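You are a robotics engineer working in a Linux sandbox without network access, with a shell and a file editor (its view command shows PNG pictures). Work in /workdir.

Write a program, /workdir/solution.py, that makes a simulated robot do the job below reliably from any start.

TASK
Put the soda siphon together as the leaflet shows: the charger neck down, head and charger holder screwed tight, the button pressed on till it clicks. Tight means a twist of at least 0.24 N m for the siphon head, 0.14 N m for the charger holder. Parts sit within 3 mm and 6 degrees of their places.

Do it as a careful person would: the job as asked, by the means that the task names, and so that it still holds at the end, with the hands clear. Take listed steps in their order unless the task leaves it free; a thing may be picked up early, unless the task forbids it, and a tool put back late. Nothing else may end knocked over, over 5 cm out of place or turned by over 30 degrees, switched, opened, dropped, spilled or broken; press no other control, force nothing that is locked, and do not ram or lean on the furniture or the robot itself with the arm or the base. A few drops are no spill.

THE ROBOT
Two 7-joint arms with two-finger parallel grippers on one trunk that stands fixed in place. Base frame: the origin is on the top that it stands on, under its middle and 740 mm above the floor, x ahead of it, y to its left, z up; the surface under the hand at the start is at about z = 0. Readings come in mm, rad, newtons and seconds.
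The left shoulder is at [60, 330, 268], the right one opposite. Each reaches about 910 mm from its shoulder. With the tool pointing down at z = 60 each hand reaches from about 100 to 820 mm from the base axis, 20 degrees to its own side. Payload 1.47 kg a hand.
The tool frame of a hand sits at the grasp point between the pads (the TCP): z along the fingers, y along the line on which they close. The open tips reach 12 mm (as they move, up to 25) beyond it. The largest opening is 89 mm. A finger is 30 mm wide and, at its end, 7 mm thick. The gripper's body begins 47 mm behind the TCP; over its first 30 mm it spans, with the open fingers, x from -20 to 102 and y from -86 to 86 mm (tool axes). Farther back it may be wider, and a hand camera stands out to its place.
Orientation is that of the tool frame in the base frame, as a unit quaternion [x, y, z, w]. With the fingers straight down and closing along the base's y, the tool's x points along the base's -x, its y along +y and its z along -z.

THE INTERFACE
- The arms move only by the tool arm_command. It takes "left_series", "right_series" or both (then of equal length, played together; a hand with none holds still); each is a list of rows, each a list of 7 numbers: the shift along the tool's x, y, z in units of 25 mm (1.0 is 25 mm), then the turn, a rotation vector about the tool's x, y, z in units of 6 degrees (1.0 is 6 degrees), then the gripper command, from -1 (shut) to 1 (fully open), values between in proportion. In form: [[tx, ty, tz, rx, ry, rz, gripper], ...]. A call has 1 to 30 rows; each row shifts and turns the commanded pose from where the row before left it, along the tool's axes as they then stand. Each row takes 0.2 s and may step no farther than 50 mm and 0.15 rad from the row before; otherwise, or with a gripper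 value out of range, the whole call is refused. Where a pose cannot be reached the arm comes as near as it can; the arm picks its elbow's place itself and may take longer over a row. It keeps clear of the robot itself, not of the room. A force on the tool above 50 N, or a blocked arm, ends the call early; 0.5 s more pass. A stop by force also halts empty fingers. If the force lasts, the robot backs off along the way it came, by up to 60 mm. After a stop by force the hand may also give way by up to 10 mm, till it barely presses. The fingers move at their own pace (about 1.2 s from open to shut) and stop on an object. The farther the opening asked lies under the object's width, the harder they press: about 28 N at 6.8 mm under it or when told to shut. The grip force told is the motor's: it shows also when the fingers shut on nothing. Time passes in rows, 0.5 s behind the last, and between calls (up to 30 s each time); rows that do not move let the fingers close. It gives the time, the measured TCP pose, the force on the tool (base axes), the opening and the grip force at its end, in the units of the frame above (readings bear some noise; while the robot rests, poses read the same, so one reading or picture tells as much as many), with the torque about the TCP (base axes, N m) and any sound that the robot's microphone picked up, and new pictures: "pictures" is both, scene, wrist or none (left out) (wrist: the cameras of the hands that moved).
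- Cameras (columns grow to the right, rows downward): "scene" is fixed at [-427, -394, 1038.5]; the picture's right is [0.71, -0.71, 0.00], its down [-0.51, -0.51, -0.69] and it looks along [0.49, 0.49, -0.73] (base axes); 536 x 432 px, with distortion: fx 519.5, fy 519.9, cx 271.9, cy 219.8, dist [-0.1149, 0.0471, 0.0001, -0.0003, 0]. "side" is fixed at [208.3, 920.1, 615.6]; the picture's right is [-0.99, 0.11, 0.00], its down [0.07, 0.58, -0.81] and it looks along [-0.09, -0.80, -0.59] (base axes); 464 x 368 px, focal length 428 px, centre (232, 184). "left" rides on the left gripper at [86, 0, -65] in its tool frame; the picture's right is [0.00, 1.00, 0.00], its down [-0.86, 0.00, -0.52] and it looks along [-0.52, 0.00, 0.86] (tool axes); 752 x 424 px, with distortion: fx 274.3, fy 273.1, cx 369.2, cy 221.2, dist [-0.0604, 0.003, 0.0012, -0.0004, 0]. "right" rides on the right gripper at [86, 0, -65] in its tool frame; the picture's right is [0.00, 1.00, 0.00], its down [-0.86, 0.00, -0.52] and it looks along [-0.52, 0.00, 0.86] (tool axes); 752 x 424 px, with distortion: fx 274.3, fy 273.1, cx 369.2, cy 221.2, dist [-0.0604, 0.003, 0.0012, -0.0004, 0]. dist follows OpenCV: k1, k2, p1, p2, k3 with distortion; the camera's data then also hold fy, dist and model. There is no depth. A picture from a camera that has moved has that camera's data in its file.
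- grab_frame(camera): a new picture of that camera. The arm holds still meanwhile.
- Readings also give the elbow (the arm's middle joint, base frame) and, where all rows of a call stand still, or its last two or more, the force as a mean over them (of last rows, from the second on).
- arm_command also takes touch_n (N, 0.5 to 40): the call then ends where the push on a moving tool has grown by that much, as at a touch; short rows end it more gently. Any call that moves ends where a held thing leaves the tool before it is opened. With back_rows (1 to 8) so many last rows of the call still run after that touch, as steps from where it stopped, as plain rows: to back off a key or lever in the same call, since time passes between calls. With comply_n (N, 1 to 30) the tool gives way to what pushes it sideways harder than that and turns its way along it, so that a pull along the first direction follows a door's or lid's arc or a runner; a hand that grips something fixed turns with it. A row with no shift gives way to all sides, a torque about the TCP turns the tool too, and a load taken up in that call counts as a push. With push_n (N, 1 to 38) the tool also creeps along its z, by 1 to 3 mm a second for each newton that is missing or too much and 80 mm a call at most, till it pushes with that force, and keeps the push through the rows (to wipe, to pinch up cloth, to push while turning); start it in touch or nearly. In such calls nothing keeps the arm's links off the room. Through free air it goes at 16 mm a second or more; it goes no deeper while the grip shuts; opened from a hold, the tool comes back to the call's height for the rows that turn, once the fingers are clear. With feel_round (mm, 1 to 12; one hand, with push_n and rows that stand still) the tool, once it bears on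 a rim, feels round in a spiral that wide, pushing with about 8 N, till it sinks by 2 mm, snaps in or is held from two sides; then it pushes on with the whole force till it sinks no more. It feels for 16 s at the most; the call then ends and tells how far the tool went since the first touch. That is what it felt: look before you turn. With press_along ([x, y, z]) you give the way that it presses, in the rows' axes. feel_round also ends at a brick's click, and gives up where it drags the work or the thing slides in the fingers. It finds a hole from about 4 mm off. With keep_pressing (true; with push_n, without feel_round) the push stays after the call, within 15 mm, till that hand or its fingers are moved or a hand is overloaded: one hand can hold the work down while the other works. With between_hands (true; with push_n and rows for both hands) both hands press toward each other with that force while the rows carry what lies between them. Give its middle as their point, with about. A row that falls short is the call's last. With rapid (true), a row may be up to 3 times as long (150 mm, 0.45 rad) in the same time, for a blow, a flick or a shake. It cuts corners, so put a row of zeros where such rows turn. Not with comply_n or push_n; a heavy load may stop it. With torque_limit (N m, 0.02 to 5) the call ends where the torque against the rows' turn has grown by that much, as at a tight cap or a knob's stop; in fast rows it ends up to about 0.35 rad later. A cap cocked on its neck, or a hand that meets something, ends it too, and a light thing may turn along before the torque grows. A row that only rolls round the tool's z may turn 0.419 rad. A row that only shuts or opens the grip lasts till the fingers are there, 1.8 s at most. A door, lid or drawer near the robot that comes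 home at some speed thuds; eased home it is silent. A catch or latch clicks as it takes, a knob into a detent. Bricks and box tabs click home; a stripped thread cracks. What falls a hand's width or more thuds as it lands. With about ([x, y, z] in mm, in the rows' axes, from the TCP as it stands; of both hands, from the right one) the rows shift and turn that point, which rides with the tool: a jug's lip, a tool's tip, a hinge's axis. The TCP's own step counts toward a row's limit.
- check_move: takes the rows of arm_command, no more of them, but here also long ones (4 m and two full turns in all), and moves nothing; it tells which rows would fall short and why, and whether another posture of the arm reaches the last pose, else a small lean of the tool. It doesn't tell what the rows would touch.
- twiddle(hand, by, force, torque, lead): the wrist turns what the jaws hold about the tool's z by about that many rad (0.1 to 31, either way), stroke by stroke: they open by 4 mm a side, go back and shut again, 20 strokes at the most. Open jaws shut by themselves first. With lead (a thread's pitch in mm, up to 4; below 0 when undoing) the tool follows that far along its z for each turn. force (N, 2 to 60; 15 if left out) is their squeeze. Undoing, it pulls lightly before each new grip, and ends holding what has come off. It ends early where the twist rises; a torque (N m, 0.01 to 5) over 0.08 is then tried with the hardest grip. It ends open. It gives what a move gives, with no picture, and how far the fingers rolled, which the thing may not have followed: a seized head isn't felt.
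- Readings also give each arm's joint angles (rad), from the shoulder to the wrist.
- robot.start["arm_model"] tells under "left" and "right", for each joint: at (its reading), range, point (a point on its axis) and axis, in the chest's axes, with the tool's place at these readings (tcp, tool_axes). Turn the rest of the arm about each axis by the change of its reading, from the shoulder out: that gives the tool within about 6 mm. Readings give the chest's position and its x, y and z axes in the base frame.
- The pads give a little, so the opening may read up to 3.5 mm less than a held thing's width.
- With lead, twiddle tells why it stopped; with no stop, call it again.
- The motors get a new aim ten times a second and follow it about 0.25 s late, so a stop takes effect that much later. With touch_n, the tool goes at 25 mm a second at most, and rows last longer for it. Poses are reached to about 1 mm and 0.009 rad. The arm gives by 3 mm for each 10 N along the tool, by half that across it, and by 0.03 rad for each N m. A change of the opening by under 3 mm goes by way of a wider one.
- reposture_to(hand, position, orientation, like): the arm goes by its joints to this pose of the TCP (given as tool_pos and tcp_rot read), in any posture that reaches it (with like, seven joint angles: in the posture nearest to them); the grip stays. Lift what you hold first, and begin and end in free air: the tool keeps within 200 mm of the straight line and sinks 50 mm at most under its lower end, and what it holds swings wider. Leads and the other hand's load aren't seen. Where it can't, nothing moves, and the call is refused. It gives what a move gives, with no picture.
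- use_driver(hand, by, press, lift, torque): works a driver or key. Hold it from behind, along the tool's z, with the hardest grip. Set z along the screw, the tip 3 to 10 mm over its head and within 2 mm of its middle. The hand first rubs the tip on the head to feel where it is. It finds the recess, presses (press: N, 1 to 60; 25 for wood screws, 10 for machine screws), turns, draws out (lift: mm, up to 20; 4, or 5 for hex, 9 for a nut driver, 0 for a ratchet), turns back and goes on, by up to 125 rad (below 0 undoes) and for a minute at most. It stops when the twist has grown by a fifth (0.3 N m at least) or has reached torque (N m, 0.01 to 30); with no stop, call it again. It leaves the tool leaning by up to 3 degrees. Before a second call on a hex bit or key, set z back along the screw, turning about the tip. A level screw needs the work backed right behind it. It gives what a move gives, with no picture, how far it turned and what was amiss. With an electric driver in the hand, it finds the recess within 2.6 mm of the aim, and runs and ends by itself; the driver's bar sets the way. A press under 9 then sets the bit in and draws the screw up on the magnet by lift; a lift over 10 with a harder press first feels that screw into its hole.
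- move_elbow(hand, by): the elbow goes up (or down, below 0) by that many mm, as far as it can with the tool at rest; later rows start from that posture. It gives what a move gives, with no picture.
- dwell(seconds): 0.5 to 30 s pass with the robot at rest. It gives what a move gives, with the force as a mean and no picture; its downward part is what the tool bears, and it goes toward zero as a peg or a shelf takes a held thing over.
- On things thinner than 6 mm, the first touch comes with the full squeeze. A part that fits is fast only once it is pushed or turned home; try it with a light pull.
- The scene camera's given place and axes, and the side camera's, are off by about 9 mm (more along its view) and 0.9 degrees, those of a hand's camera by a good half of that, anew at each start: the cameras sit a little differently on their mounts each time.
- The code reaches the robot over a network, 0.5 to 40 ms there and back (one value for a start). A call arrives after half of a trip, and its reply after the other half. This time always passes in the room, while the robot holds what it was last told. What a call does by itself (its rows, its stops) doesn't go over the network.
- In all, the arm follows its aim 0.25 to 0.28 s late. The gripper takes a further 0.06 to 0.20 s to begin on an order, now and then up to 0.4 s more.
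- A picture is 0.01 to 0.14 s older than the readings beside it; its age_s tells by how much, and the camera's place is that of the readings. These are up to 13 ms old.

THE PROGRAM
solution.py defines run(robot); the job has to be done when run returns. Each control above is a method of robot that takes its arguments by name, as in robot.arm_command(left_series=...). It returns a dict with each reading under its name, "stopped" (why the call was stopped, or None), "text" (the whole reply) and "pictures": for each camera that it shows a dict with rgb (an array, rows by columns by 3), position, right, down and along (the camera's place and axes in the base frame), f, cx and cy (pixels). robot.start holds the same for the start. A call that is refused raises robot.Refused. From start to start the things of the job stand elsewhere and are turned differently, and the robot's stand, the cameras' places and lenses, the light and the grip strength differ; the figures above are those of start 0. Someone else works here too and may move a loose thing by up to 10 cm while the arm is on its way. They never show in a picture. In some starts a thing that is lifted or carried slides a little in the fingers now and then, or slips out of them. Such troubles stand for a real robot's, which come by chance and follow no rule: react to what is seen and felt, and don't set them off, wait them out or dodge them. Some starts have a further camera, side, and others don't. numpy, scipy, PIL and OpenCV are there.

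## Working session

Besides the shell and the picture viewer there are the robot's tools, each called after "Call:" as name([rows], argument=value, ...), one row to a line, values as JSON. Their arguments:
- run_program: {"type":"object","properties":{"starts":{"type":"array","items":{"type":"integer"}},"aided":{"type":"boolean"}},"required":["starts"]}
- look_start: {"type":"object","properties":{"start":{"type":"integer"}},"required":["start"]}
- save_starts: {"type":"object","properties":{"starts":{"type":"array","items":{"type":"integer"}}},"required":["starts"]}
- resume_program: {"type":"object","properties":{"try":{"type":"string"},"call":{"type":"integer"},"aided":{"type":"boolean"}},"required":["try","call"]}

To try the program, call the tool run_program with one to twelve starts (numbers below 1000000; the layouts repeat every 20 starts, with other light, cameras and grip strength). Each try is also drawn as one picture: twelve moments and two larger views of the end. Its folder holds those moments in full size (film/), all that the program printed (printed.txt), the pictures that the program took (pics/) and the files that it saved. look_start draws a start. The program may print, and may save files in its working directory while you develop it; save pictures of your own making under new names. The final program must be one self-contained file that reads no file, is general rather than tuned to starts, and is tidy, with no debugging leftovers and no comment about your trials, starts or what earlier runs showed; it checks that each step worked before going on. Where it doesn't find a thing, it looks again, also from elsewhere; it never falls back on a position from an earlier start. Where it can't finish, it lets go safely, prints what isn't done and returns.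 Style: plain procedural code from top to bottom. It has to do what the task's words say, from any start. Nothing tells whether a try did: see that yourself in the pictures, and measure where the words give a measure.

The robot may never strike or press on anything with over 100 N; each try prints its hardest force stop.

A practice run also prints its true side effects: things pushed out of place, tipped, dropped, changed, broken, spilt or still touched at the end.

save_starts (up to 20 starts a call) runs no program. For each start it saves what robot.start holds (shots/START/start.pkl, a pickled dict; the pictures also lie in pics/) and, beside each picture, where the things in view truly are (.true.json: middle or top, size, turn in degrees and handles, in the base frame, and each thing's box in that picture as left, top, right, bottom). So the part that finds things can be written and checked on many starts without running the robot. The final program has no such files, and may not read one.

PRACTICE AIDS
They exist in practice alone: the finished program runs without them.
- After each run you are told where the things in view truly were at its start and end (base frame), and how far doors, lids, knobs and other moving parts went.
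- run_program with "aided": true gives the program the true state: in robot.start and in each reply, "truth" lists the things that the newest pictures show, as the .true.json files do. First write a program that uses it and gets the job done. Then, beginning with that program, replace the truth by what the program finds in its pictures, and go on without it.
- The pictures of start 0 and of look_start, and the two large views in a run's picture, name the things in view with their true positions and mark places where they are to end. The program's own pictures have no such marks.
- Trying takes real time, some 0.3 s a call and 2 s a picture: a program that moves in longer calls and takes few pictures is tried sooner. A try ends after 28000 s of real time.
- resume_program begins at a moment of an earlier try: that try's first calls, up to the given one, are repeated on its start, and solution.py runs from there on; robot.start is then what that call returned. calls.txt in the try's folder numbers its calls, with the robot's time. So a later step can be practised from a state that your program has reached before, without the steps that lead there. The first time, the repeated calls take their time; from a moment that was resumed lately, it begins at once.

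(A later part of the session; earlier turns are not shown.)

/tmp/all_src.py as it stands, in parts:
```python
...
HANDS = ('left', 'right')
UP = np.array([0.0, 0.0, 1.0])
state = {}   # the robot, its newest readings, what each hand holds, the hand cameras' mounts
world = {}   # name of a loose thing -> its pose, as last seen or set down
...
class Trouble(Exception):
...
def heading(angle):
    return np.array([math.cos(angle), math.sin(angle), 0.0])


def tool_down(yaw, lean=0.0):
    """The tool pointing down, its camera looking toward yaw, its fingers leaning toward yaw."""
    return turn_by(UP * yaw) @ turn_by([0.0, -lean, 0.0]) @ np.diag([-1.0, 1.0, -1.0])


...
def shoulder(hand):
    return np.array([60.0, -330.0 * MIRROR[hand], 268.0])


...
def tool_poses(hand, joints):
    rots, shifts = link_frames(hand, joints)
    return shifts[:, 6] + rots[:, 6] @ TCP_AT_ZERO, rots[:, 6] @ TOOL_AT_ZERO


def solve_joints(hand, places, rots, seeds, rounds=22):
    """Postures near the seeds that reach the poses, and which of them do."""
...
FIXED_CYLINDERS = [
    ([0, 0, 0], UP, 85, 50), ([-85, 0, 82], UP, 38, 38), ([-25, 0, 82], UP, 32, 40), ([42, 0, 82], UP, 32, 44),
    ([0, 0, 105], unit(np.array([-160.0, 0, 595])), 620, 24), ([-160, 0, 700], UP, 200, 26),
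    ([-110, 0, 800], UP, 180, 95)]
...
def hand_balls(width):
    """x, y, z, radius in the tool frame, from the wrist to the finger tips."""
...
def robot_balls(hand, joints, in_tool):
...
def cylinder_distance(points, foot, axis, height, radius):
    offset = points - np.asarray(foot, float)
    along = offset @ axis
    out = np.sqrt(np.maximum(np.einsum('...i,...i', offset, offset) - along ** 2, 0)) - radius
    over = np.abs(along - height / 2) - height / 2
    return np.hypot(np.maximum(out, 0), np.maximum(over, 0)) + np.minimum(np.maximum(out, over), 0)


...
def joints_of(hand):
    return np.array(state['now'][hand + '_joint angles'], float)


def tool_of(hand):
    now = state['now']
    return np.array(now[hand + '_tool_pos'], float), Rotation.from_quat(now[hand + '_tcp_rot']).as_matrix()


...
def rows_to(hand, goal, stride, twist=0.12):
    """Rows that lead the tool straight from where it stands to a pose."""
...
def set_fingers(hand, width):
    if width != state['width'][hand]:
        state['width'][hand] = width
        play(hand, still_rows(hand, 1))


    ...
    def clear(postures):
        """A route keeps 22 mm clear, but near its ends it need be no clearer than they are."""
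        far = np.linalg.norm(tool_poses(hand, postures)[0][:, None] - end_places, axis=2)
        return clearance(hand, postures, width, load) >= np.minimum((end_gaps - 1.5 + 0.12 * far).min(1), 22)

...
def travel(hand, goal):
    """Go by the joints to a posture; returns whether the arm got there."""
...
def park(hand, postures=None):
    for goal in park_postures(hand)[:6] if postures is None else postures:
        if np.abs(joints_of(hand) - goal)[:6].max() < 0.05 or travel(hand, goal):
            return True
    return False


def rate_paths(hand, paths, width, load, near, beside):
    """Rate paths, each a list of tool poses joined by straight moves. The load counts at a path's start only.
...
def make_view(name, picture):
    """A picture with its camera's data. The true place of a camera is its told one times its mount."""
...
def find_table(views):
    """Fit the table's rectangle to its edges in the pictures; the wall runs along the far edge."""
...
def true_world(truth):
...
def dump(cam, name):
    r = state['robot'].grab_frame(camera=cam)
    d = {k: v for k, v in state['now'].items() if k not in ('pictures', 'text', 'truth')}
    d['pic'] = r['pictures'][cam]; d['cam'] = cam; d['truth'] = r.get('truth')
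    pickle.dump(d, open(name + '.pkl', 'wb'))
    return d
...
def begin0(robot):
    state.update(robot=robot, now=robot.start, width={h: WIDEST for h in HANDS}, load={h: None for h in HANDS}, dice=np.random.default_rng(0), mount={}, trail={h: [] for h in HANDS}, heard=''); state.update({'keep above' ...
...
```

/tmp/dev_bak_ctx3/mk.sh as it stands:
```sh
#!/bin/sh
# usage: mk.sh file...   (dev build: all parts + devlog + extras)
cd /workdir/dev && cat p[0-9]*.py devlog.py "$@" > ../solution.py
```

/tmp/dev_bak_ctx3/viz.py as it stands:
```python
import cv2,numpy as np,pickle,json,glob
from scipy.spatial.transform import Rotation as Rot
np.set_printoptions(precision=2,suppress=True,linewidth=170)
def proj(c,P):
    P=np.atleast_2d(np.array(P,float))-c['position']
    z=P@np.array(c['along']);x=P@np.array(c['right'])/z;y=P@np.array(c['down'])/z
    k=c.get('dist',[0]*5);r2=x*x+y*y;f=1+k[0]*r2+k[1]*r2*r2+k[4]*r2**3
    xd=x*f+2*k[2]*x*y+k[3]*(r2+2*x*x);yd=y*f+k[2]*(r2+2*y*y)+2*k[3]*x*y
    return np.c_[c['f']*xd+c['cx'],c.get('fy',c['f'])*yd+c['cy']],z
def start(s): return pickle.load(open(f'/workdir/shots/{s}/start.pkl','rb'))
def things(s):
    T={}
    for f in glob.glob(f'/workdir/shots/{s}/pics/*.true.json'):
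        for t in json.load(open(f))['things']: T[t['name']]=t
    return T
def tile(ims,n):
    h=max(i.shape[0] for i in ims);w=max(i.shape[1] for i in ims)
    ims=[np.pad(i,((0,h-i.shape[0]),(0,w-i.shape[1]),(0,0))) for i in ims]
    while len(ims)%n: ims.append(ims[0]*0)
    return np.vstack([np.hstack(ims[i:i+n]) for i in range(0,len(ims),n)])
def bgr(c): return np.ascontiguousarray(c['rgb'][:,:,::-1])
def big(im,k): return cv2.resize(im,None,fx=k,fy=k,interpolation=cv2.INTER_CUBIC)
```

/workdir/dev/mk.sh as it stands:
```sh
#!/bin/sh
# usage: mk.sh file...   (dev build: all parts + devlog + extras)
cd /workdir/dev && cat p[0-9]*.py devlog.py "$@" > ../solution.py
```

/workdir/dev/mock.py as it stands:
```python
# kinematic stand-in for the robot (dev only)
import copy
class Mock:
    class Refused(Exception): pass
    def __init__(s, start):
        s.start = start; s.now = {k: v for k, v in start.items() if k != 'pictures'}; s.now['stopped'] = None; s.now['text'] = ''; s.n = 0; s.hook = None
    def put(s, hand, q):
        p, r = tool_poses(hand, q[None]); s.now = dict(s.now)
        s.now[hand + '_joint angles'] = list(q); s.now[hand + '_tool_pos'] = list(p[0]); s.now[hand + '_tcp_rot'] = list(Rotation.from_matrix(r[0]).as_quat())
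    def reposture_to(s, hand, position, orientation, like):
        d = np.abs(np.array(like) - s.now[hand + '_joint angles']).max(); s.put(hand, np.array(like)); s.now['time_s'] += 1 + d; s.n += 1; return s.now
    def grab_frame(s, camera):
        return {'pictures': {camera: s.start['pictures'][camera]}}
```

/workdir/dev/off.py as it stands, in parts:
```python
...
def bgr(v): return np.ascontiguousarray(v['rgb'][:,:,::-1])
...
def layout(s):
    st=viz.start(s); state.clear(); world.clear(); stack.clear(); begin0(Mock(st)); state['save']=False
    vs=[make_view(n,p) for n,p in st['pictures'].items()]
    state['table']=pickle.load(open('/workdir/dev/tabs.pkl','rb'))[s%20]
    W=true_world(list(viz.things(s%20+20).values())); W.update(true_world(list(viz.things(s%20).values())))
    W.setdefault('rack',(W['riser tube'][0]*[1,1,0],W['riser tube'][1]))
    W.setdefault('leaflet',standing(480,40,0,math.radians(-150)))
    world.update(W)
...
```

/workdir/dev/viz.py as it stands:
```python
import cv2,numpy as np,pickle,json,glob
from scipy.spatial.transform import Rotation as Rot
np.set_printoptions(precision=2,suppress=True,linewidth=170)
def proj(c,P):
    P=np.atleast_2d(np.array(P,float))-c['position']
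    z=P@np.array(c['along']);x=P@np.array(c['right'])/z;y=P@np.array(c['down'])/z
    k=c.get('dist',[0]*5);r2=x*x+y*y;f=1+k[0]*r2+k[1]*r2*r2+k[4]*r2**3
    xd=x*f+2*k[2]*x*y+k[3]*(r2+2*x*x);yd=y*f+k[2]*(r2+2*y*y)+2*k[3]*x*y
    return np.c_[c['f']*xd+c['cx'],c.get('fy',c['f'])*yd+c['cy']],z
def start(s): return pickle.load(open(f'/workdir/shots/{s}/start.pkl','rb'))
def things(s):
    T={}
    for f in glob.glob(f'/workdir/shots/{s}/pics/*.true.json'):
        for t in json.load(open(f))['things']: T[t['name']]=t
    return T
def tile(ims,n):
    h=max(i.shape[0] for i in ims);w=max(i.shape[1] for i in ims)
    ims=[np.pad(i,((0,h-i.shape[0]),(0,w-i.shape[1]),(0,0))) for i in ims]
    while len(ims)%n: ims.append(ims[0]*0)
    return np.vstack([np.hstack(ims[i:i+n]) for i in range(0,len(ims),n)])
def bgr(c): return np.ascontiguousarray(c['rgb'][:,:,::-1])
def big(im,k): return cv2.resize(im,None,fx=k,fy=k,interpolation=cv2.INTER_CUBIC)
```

View /workdir/v/a.png

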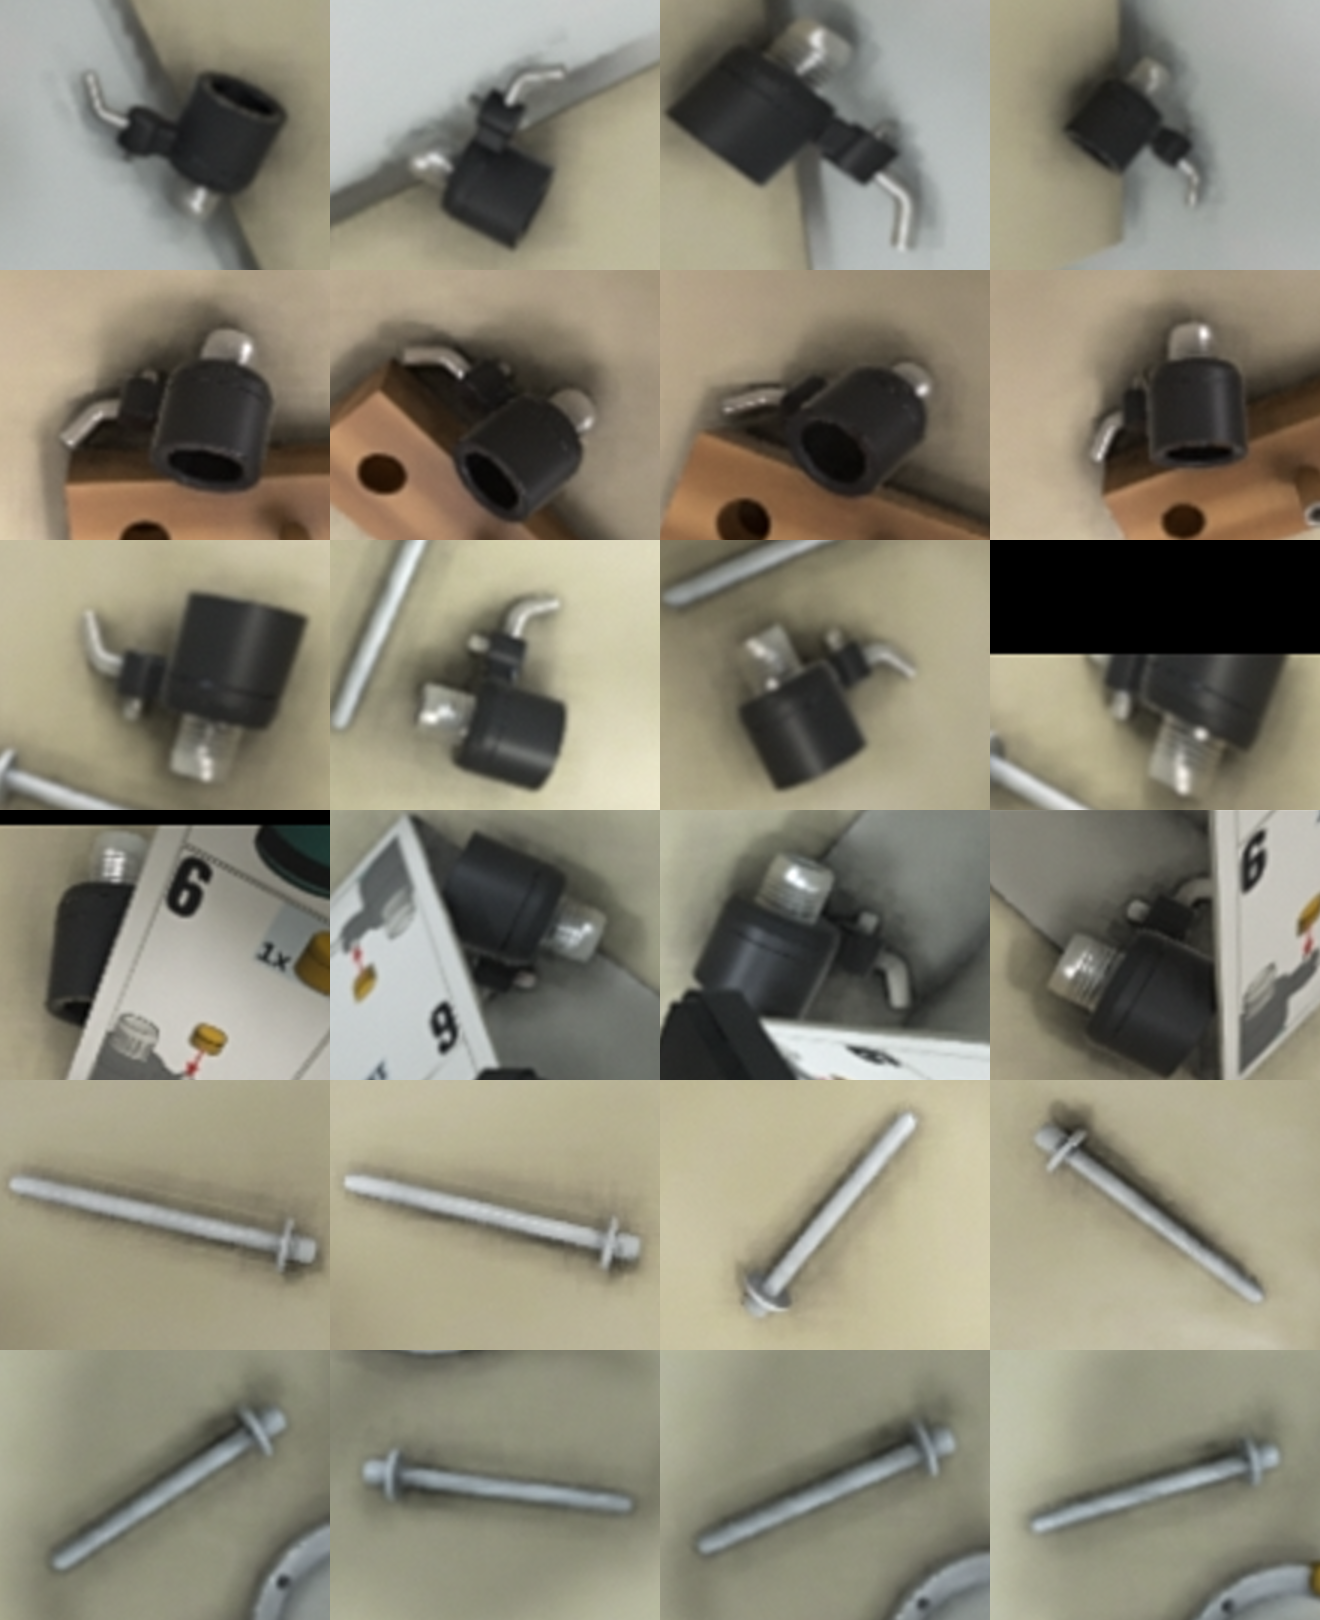

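```bash
cd /workdir
cat > /tmp/t36.py <<'E'
exec(open('/workdir/dev/off.py').read())
layout(3)
q=np.array([-0.3,-0.83,-0.04,2.92,0.11,1.53,0.26]); p,r=tool_poses('right',q[None]); print(p,r[0].T)
for z in (140,120,108,104,80):
    qq,ok=solve_joints('right',np.array([[172.4,-337.1,z]]),r,q[None])
    c,rad=robot_balls('right',qq,hand_balls(44)); d=np.min([cylinder_distance(c[0,7:],*cy) for cy in FIXED_CYLINDERS],0)-rad[7:]
    g=np.linalg.norm(c[0,16:,None]-c[0,None,:7],axis=2)-rad[16:,None]-rad[:7]
    print(z,qq[0],'fixed',d.min().round(1),d.argmin()+7-24,'self',g.min().round(1),np.unravel_index(g.argmin(),g.shape))
E
python /tmp/t36.py; cat /tmp/t21.py; python - <<'E'
import sys; sys.path.insert(0,'/workdir/dev')
import viz,cv2,numpy as np
st=viz.start(11); T=viz.things(11); T.update(viz.things(31)); c=T['siphon head']['centre']; print(T['siphon head'])
ims=[]
for s in (11,31):
  for n,p in viz.start(s)['pictures'].items():
    uv,z=viz.proj(p,c)
    if z[0]>0 and 0<uv[0,0]<p['rgb'].shape[1] and 0<uv[0,1]<p['rgb'].shape[0]:
        ims.append(viz.big(cv2.getRectSubPix(viz.bgr(p),(180,150),tuple(uv[0])),3))
cv2.imwrite('/workdir/v/a.png',viz.tile(ims,3))
E
```

```text
[[ 173.47 -336.56  149.82]] [[ 0.72 -0.5  -0.48]
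 [-0.57 -0.82 -0.  ]
 [-0.39  0.28 -0.88]]
140 [-0.3  -0.82 -0.04  2.94  0.11  1.49  0.25] fixed 30.9 40 self 42.2 (np.int64(12), np.int64(1))
120 [-0.3  -0.77 -0.04  2.98  0.11  1.41  0.24] fixed 30.9 40 self 45.9 (np.int64(12), np.int64(0))
108 [-0.3  -0.74 -0.04  3.    0.11  1.36  0.24] fixed 30.9 40 self 44.6 (np.int64(12), np.int64(0))
104 [-0.3  -0.73 -0.04  3.01  0.11  1.34  0.24] fixed 30.9 40 self 44.5 (np.int64(12), np.int64(0))
80 [-0.29 -0.64 -0.04  3.05  0.12  1.22  0.22] fixed 30.9 40 self 46.2 (np.int64(12), np.int64(0))
import sys,time; sys.path.insert(0,'/workdir/dev')
from off import *
layout(11); name='head'
for n in ('level tube','riser tube','gasket'): del world[n]; stack[n]=standing(*SEAT[n][0])
print(world['head'][0], yaw_of(world['head'][1]))
for lean in (0,.25,-.25,.5,-.5,.8,-.8,1.05,-1.05,1.25,-1.25):
    P=grasp_paths(name,lean)
    out=[]
    for h in HANDS:
        w=best_way(h,P,44,(name,),waiting_posture(other_hand(h),0))
        if w:
            pose=world.pop(name); o=plan_placing(name,h,compose(invert(w['path'][-1]),pose)); world[name]=pose
            out.append((h,round(w['rating']),w['path'][-1][1][:,2],o and round(o['rating'])))
    print(lean,len(P),len(P[0]) if P else 0,out)
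im=bgr({'rgb':viz.start(11)['pictures']['scene']['rgb']})
ims=[big(bgr({'rgb':viz.start(s)['pictures'][c]['rgb']}),1.6) for s in (11,31) for c in viz.start(s)['pictures'] if c in('scene','side')]
cv2.imwrite('/workdir/v/a.png',tile(ims,2))
{'name': 'siphon head', 'centre': [-70.0, -68.0, 35.0], 'size': [106.0, 51.0, 70.0], 'yaw': -57.0, 'tilt': 0, 'foot_top_z': [0.0, 70.0]}
```

View /workdir/v/a.png

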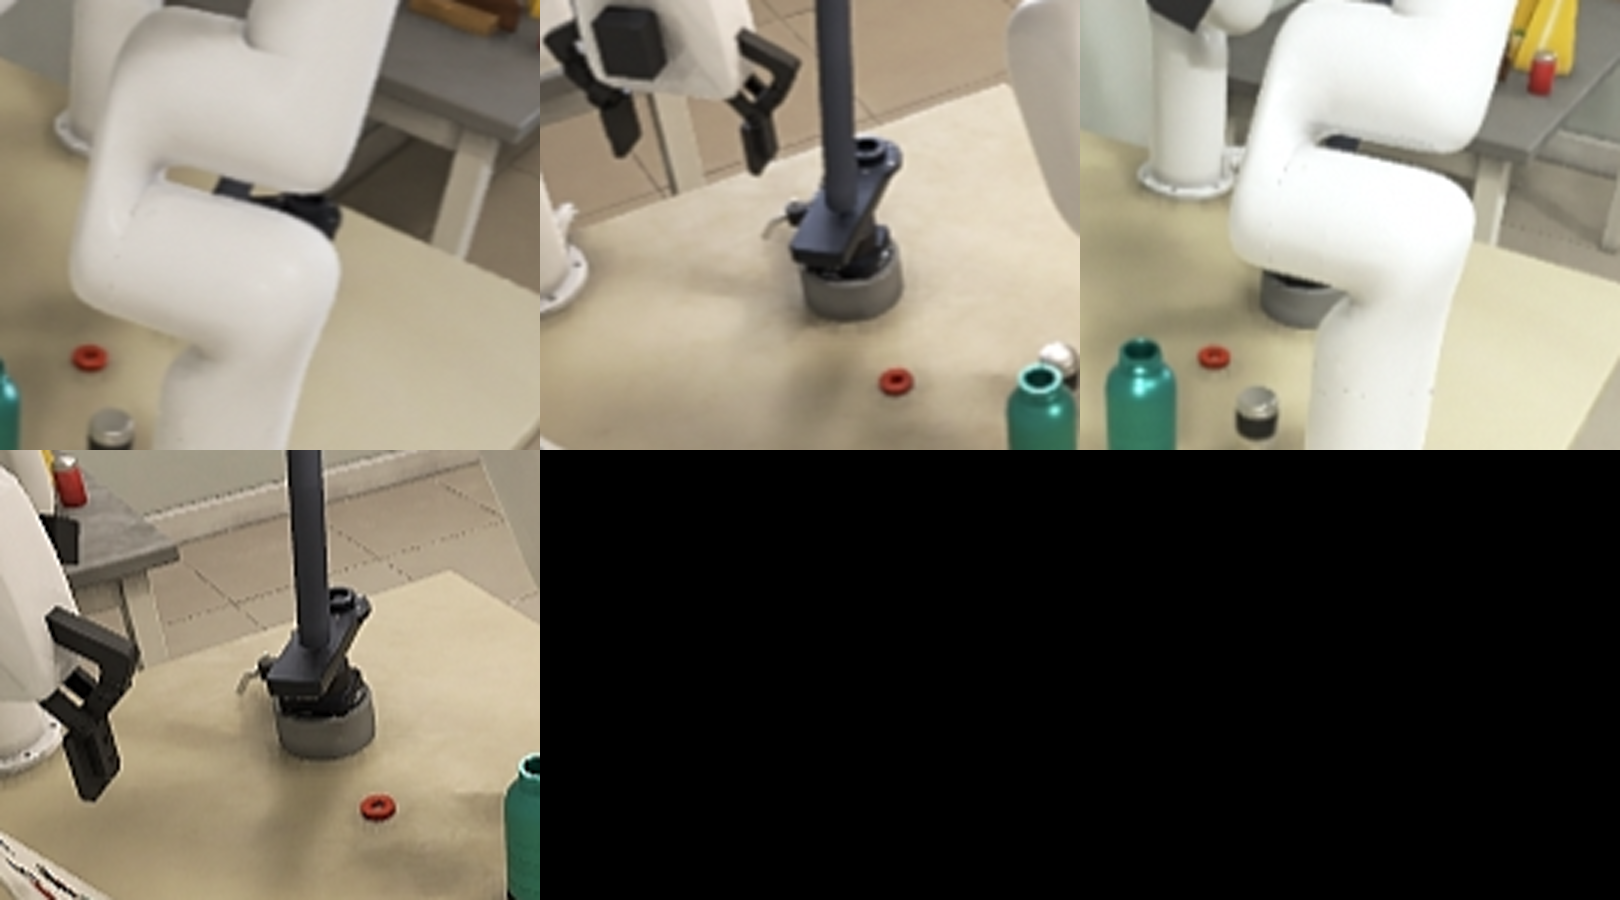

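```bash
cd /workdir; cat > dev/x_keep.py <<'E'

def run(robot):
    begin0(robot); state['save'] = False
    views = [make_view(name, picture) for name, picture in robot.start['pictures'].items()]
    find_table(views); world.update(true_world(robot.start['truth']))
    if 'riser tube' in world: world.setdefault('rack', (world['riser tube'][0] * [1, 1, 0], world['riser tube'][1]))
    state['keep above'] = 150.0
    dice = np.random.default_rng(int(abs(robot.start['right_tool_pos'][0]) * 10)); out = []
    for hand in HANDS: park(hand)
    real = dict(world); t0 = time.time()
    for n in range(400):
        if len(out) >= 46: break
        hand = 'right' if len(out) < 36 else 'left'
        if len(out) == 36: park('right')
        mast = 18 <= len(out) < 36
        centre = np.array([-20.0, 0, 0]) if mast else shoulder(hand) * [1, 1, 0]
        spot = centre + dice.uniform(90, 150) * heading(dice.uniform(-3.1, -0.3) if mast else dice.uniform(-2.4, 2.4))
        paths = [[(spot + UP * z, tool_down(yaw, lean)) for z in (200, 110, 30)] for yaw, lean in zip(dice.uniform(0, 6.3, 12), dice.choice([0, 0, .3, -.3, .6, -.6, -.9], 12))]
        world.clear(); state['keep above'] = 0.0
        ways = rate_paths(hand, paths, 44, None, (), None)
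        world.update(real); state['keep above'] = 150.0
        if not ways: continue
        _, i, postures = ways[dice.integers(len(ways))]
        set_fingers(hand, 44)
        if not travel(hand, postures[0]): continue
        rows = rows_to(hand, paths[i][2], 8.0)
        r = robot.check_move(**{hand + '_series': rows})
        out.append(dict(hand=hand, q=joints_of(hand), tool=tool_of(hand), goal=paths[i][2], n=len(rows), text=r['text'], postures=postures))
        if len(out) < 3: print(list(r), r['text'][:700])
    pickle.dump(out, open('probes.pkl', 'wb'))
E
sh dev/mk.sh x_keep.py
```

```text
(no output)
```

Call:
run_program(starts=[20,24,32,36], aided=true)

```text
start 20: the program ran to its end; ended at 253 s after 180 calls; force stops 0; side effects: none; picture: runs/024_start20/film.png
truly, at the start (base frame, mm): siphon bottle middle [349.0, 228.0, 70.0], turned -102.0 degrees; level tube middle [99.0, 508.0, 21.0], turned 43.0 degrees; riser tube middle [205.0, 430.0, 74.0], turned -88.0 degrees; gasket ring middle [154.0, -135.0, 4.0], turned 97.0 degrees; gas charger middle [225.0, 93.0, 32.0], turned 134.0 degrees; siphon head middle [124.0, 40.0, 35.0], turned -14.0 degrees; push button middle [242.0, 266.0, 8.0], turned -56.0 degrees; charger holder middle [221.0, -6.0, 36.0], turned -15.0 degrees; soda siphon leaflet middle [513.0, 91.0, 133.0], turned -94.0 degrees
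truly, at the end (base frame, mm): siphon bottle middle [349.0, 228.0, 70.0], turned -102.0 degrees; level tube middle [99.0, 508.0, 21.0], turned 43.0 degrees; riser tube middle [205.0, 430.0, 74.0], turned -88.0 degrees; gasket ring middle [154.0, -135.0, 4.0], turned 97.0 degrees; gas charger middle [225.0, 93.0, 32.0], turned 134.0 degrees; siphon head middle [124.0, 40.0, 35.0], turned -14.0 degrees; push button middle [242.0, 266.0, 8.0], turned -56.0 degrees; charger holder middle [221.0, -6.0, 36.0], turned -15.0 degrees; tube holder middle [205.0, 430.0, 38.0], turned -88.0 degrees
['stopped', 'text', 'every row is in reach', 'truth', 'pictures'] every row is in reach
['stopped', 'text', 'right hand would fall short', 'truth', 'pictures'] right hand would fall short: row 14, 15, 16, 17, 18, 19, 20, 21, 22 (row 14: the arm would meet the robot's body; short by 8.0 mm and 0.0 rad; another posture of the arm reaches the last pose)
[31] refused right [  36.06 -428.89  200.  ] [-1.42 -0.86  0.07  2.81 -0.15  1.76  2.8 ] it found no way there; nothing moved
[38] refused right [  58.83 -228.3   200.  ] [ 1.8  -1.01 -0.57  2.81 -0.08  1.74 -2.39] it found no way there; nothing moved
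[49] refused right [ 102.86 -460.13  200.  ] [-0.05 -1.05 -0.34  2.86 -0.54  1.87  2.72] it found no way there; nothing moved
[206] refused left [150.79 389.89 200.  ] [-0.76 -0.93 -0.76  2.85  0.08  1.7  -2.25] it found no way there; nothing moved
[244] refused left [177.49 282.49 200.  ] [-0.1  -1.06 -0.68  2.96  0.17  1.65 -2.11] it found no way there; nothing moved

start 24: the program ran to its end; ended at 263 s after 179 calls; force stops 0; side effects: none; picture: runs/024_start24/film.png
truly, at the start (base frame, mm): siphon bottle middle [157.0, 119.0, 70.0], turned 24.0 degrees; level tube middle [192.0, 319.0, 21.0], turned -85.0 degrees; riser tube middle [315.0, 558.0, 74.0], turned -72.0 degrees; gasket ring middle [189.0, -246.0, 4.0], turned -137.0 degrees; gas charger middle [86.0, 523.0, 32.0], turned 153.0 degrees; siphon head middle [275.0, 332.0, 35.0], turned 82.0 degrees; push button middle [360.0, 108.0, 8.0], turned -136.0 degrees; charger holder middle [335.0, -120.0, 36.0], turned 110.0 degrees; soda siphon leaflet middle [561.0, 197.0, 133.0], turned -109.0 degrees; tube holder middle [315.0, 558.0, 38.0], turned -72.0 degrees
truly, at the end (base frame, mm): siphon bottle middle [157.0, 119.0, 70.0], turned 24.0 degrees; level tube middle [192.0, 319.0, 21.0], turned -85.0 degrees; riser tube middle [315.0, 558.0, 74.0], turned -72.0 degrees; gasket ring middle [189.0, -246.0, 4.0], turned -137.0 degrees; gas charger middle [86.0, 523.0, 32.0], turned 153.0 degrees; siphon head middle [275.0, 332.0, 35.0], turned 82.0 degrees; push button middle [360.0, 108.0, 8.0], turned -136.0 degrees; charger holder middle [335.0, -120.0, 36.0], turned 110.0 degrees; tube holder middle [315.0, 558.0, 38.0], turned -72.0 degrees; soda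 siphon leaflet middle [561.0, 197.0, 133.0], turned -109.0 degrees
['stopped', 'text', 'every row is in reach', 'truth', 'pictures'] every row is in reach
['stopped', 'text', 'every row is in reach', 'truth', 'pictures'] every row is in reach
[72] refused right [ 104.36 -243.8   200.  ] [ 0.96 -0.8  -0.02  2.78  0.05  1.76  0.11] it found no way there; nothing moved
[89] refused right [ 150.59 -235.26  230.59] [ 0.28 -0.8  -0.14  2.73  0.29  1.79 -2.45] it found no way there; nothing moved
[225] refused left [153.05 381.29 200.  ] [-0.05 -0.88  0.08  2.82 -0.18  1.75 -0.42] it found no way there; nothing moved

start 32: the program ran to its end; ended at 273 s after 181 calls; force stops 0; side effects: none; picture: runs/024_start32/film.png
truly, at the start (base frame, mm): siphon bottle middle [250.0, 66.0, 70.0], turned 39.0 degrees; level tube middle [476.0, 212.0, 21.0], turned 78.0 degrees; riser tube middle [463.0, 505.0, 74.0], turned -132.0 degrees; gasket ring middle [126.0, 130.0, 4.0], turned -30.0 degrees; gas charger middle [291.0, 533.0, 32.0], turned 161.0 degrees; siphon head middle [-13.0, 139.0, 35.0], turned 61.0 degrees; push button middle [159.0, 229.0, 8.0], turned -160.0 degrees; charger holder middle [52.0, 211.0, 36.0], turned 53.0 degrees; tube holder middle [463.0, 505.0, 38.0], turned -132.0 degrees; soda siphon leaflet middle [547.0, 58.0, 133.0], turned -129.0 degrees
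truly, at the end (base frame, mm): siphon bottle middle [250.0, 66.0, 70.0], turned 39.0 degrees; level tube middle [476.0, 212.0, 21.0], turned 78.0 degrees; riser tube middle [463.0, 505.0, 74.0], turned -132.0 degrees; gasket ring middle [126.0, 130.0, 4.0], turned -30.0 degrees; gas charger middle [291.0, 533.0, 32.0], turned 161.0 degrees; siphon head middle [-13.0, 139.0, 35.0], turned 61.0 degrees; push button middle [159.0, 229.0, 8.0], turned -160.0 degrees; charger holder middle [52.0, 211.0, 36.0], turned 53.0 degrees; tube holder middle [463.0, 505.0, 38.0], turned -132.0 degrees; soda siphon leaflet middle [547.0, 58.0, 133.0], turned -129.0 degrees
['stopped', 'text', 'every row is in reach', 'truth', 'pictures'] every row is in reach
['stopped', 'text', 'right hand would fall short', 'truth', 'pictures'] right hand would fall short: row 20, 21, 22 (row 20: the arm would meet the robot's body; short by 4.0 mm and 0.0 rad; no clear posture reaches the last pose from here; it does with the tool turned by [-0.087, -0.227, 0.105] rad about the base axes)
[24] refused right [ 149.54 -341.79  200.  ] [ 0.51 -0.96 -0.53  2.77 -0.21  1.83  0.42] it found no way there; nothing moved
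[42] refused right [ 123.36 -404.1   200.  ] [ 0.1  -0.95 -0.48  2.78 -0.32  1.88  0.13] it found no way there; nothing moved
[48] no route right [-1.38 -0.78  0.22  2.89 -0.4   1.74  2.5 ]
[74] refused right [  60.54 -229.    200.  ] [ 1.31 -0.81 -0.04  2.78  0.1   1.76  0.23] it found no way there; nothing moved
[203] no route right [ 2.26 -0.59  0.41  2.83 -0.88  0.93  2.  ]

start 36: the program ran to its end; ended at 305 s after 205 calls; force stops 0; side effects: none; picture: runs/024_start36/film.png
truly, at the start (base frame, mm): siphon bottle middle [254.0, -195.0, 70.0], turned -139.0 degrees; level tube middle [178.0, 162.0, 21.0], turned 145.0 degrees; riser tube middle [226.0, 390.0, 74.0], turned -52.0 degrees; gasket ring middle [66.0, -99.0, 4.0], turned -109.0 degrees; gas charger middle [144.0, 108.0, 32.0], turned -70.0 degrees; siphon head middle [196.0, -407.0, 35.0], turned 29.0 degrees; push button middle [233.0, -117.0, 8.0], turned -48.0 degrees; charger holder middle [169.0, -183.0, 36.0], turned -102.0 degrees; soda siphon leaflet middle [540.0, -30.0, 133.0], turned -78.0 degrees; tube holder middle [226.0, 390.0, 38.0], turned -52.0 degrees
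truly, at the end (base frame, mm): siphon bottle middle [254.0, -195.0, 70.0], turned -139.0 degrees; level tube middle [178.0, 162.0, 21.0], turned 145.0 degrees; riser tube middle [226.0, 390.0, 74.0], turned -52.0 degrees; gasket ring middle [66.0, -99.0, 4.0], turned -109.0 degrees; gas charger middle [144.0, 108.0, 32.0], turned -70.0 degrees; siphon head middle [196.0, -407.0, 35.0], turned 29.0 degrees; push button middle [233.0, -117.0, 8.0], turned -48.0 degrees; charger holder middle [169.0, -183.0, 36.0], turned -102.0 degrees; tube holder middle [226.0, 390.0, 38.0], turned -52.0 degrees
['stopped', 'text', 'every row is in reach', 'truth', 'pictures'] every row is in reach
['stopped', 'text', 'every row is in reach', 'truth', 'pictures'] every row is in reach
[34] refused right [  49.27 -231.9   200.  ] [ 1.55 -0.79 -0.02  2.77  0.05  1.76  0.11] it found no way there; nothing moved
[43] refused right [   0.37 -409.96  200.  ] [-1.33 -0.93 -0.51  2.76 -0.29  1.85  0.21] it found no way there; nothing moved
[44] refused right [  50.64 -428.75  200.  ] [-2.05 -0.96  0.57  2.78  0.13  1.77 -0.62] it found no way there; nothing moved
[57] refused right [ 136.68 -223.02  200.  ] [ 1.95 -0.93  0.23  2.97 -0.42  1.77  2.41] it found no way there; nothing moved
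[111]   POSTURE differs [ 3.01 -0.43 -0.28  2.63 -0.32  1.82  2.97] [ 2.65 -0.42  0.07  2.64 -0.26  1.77  2.85]
[275] refused left [101.39 428.51 200.  ] [-1.09 -1.06 -0.57  2.84 -0.04  1.71 -2.27] it found no way there; nothing moved
[275] refused left [103.2 425.3 200. ] [-0.98 -1.03 -0.57  2.82 -0.07  1.72 -2.34] it found no way there; nothing moved
[279] refused left [-32.5  223.15 200.  ] [ 1.4  -0.86 -0.24  2.93  0.44  1.72 -2.41] it found no way there; nothing moved
```

```bash
cd /workdir/dev; wc -l *.py
```

```text
    45 base0.py
    52 devlog.py
    66 kin0.py
    23 loadrun.py
    13 mock.py
    60 off.py
   552 p1_arm.py
   173 p2_camera.py
    45 p3_table.py
   129 p4_shapes.py
   117 p5_fit.py
   155 p6_find.py
   114 p7_survey.py
   159 p8_plan.py
   341 p9_job.py
    22 viz.py
    29 x_collect.py
    58 x_common.py
    38 x_drop.py
    17 x_exp1.py
    16 x_exp2.py
    25 x_exp3.py
    36 x_exp4.py
    30 x_keep.py
    26 x_probe.py
    55 x_run.py
  2396 total
```

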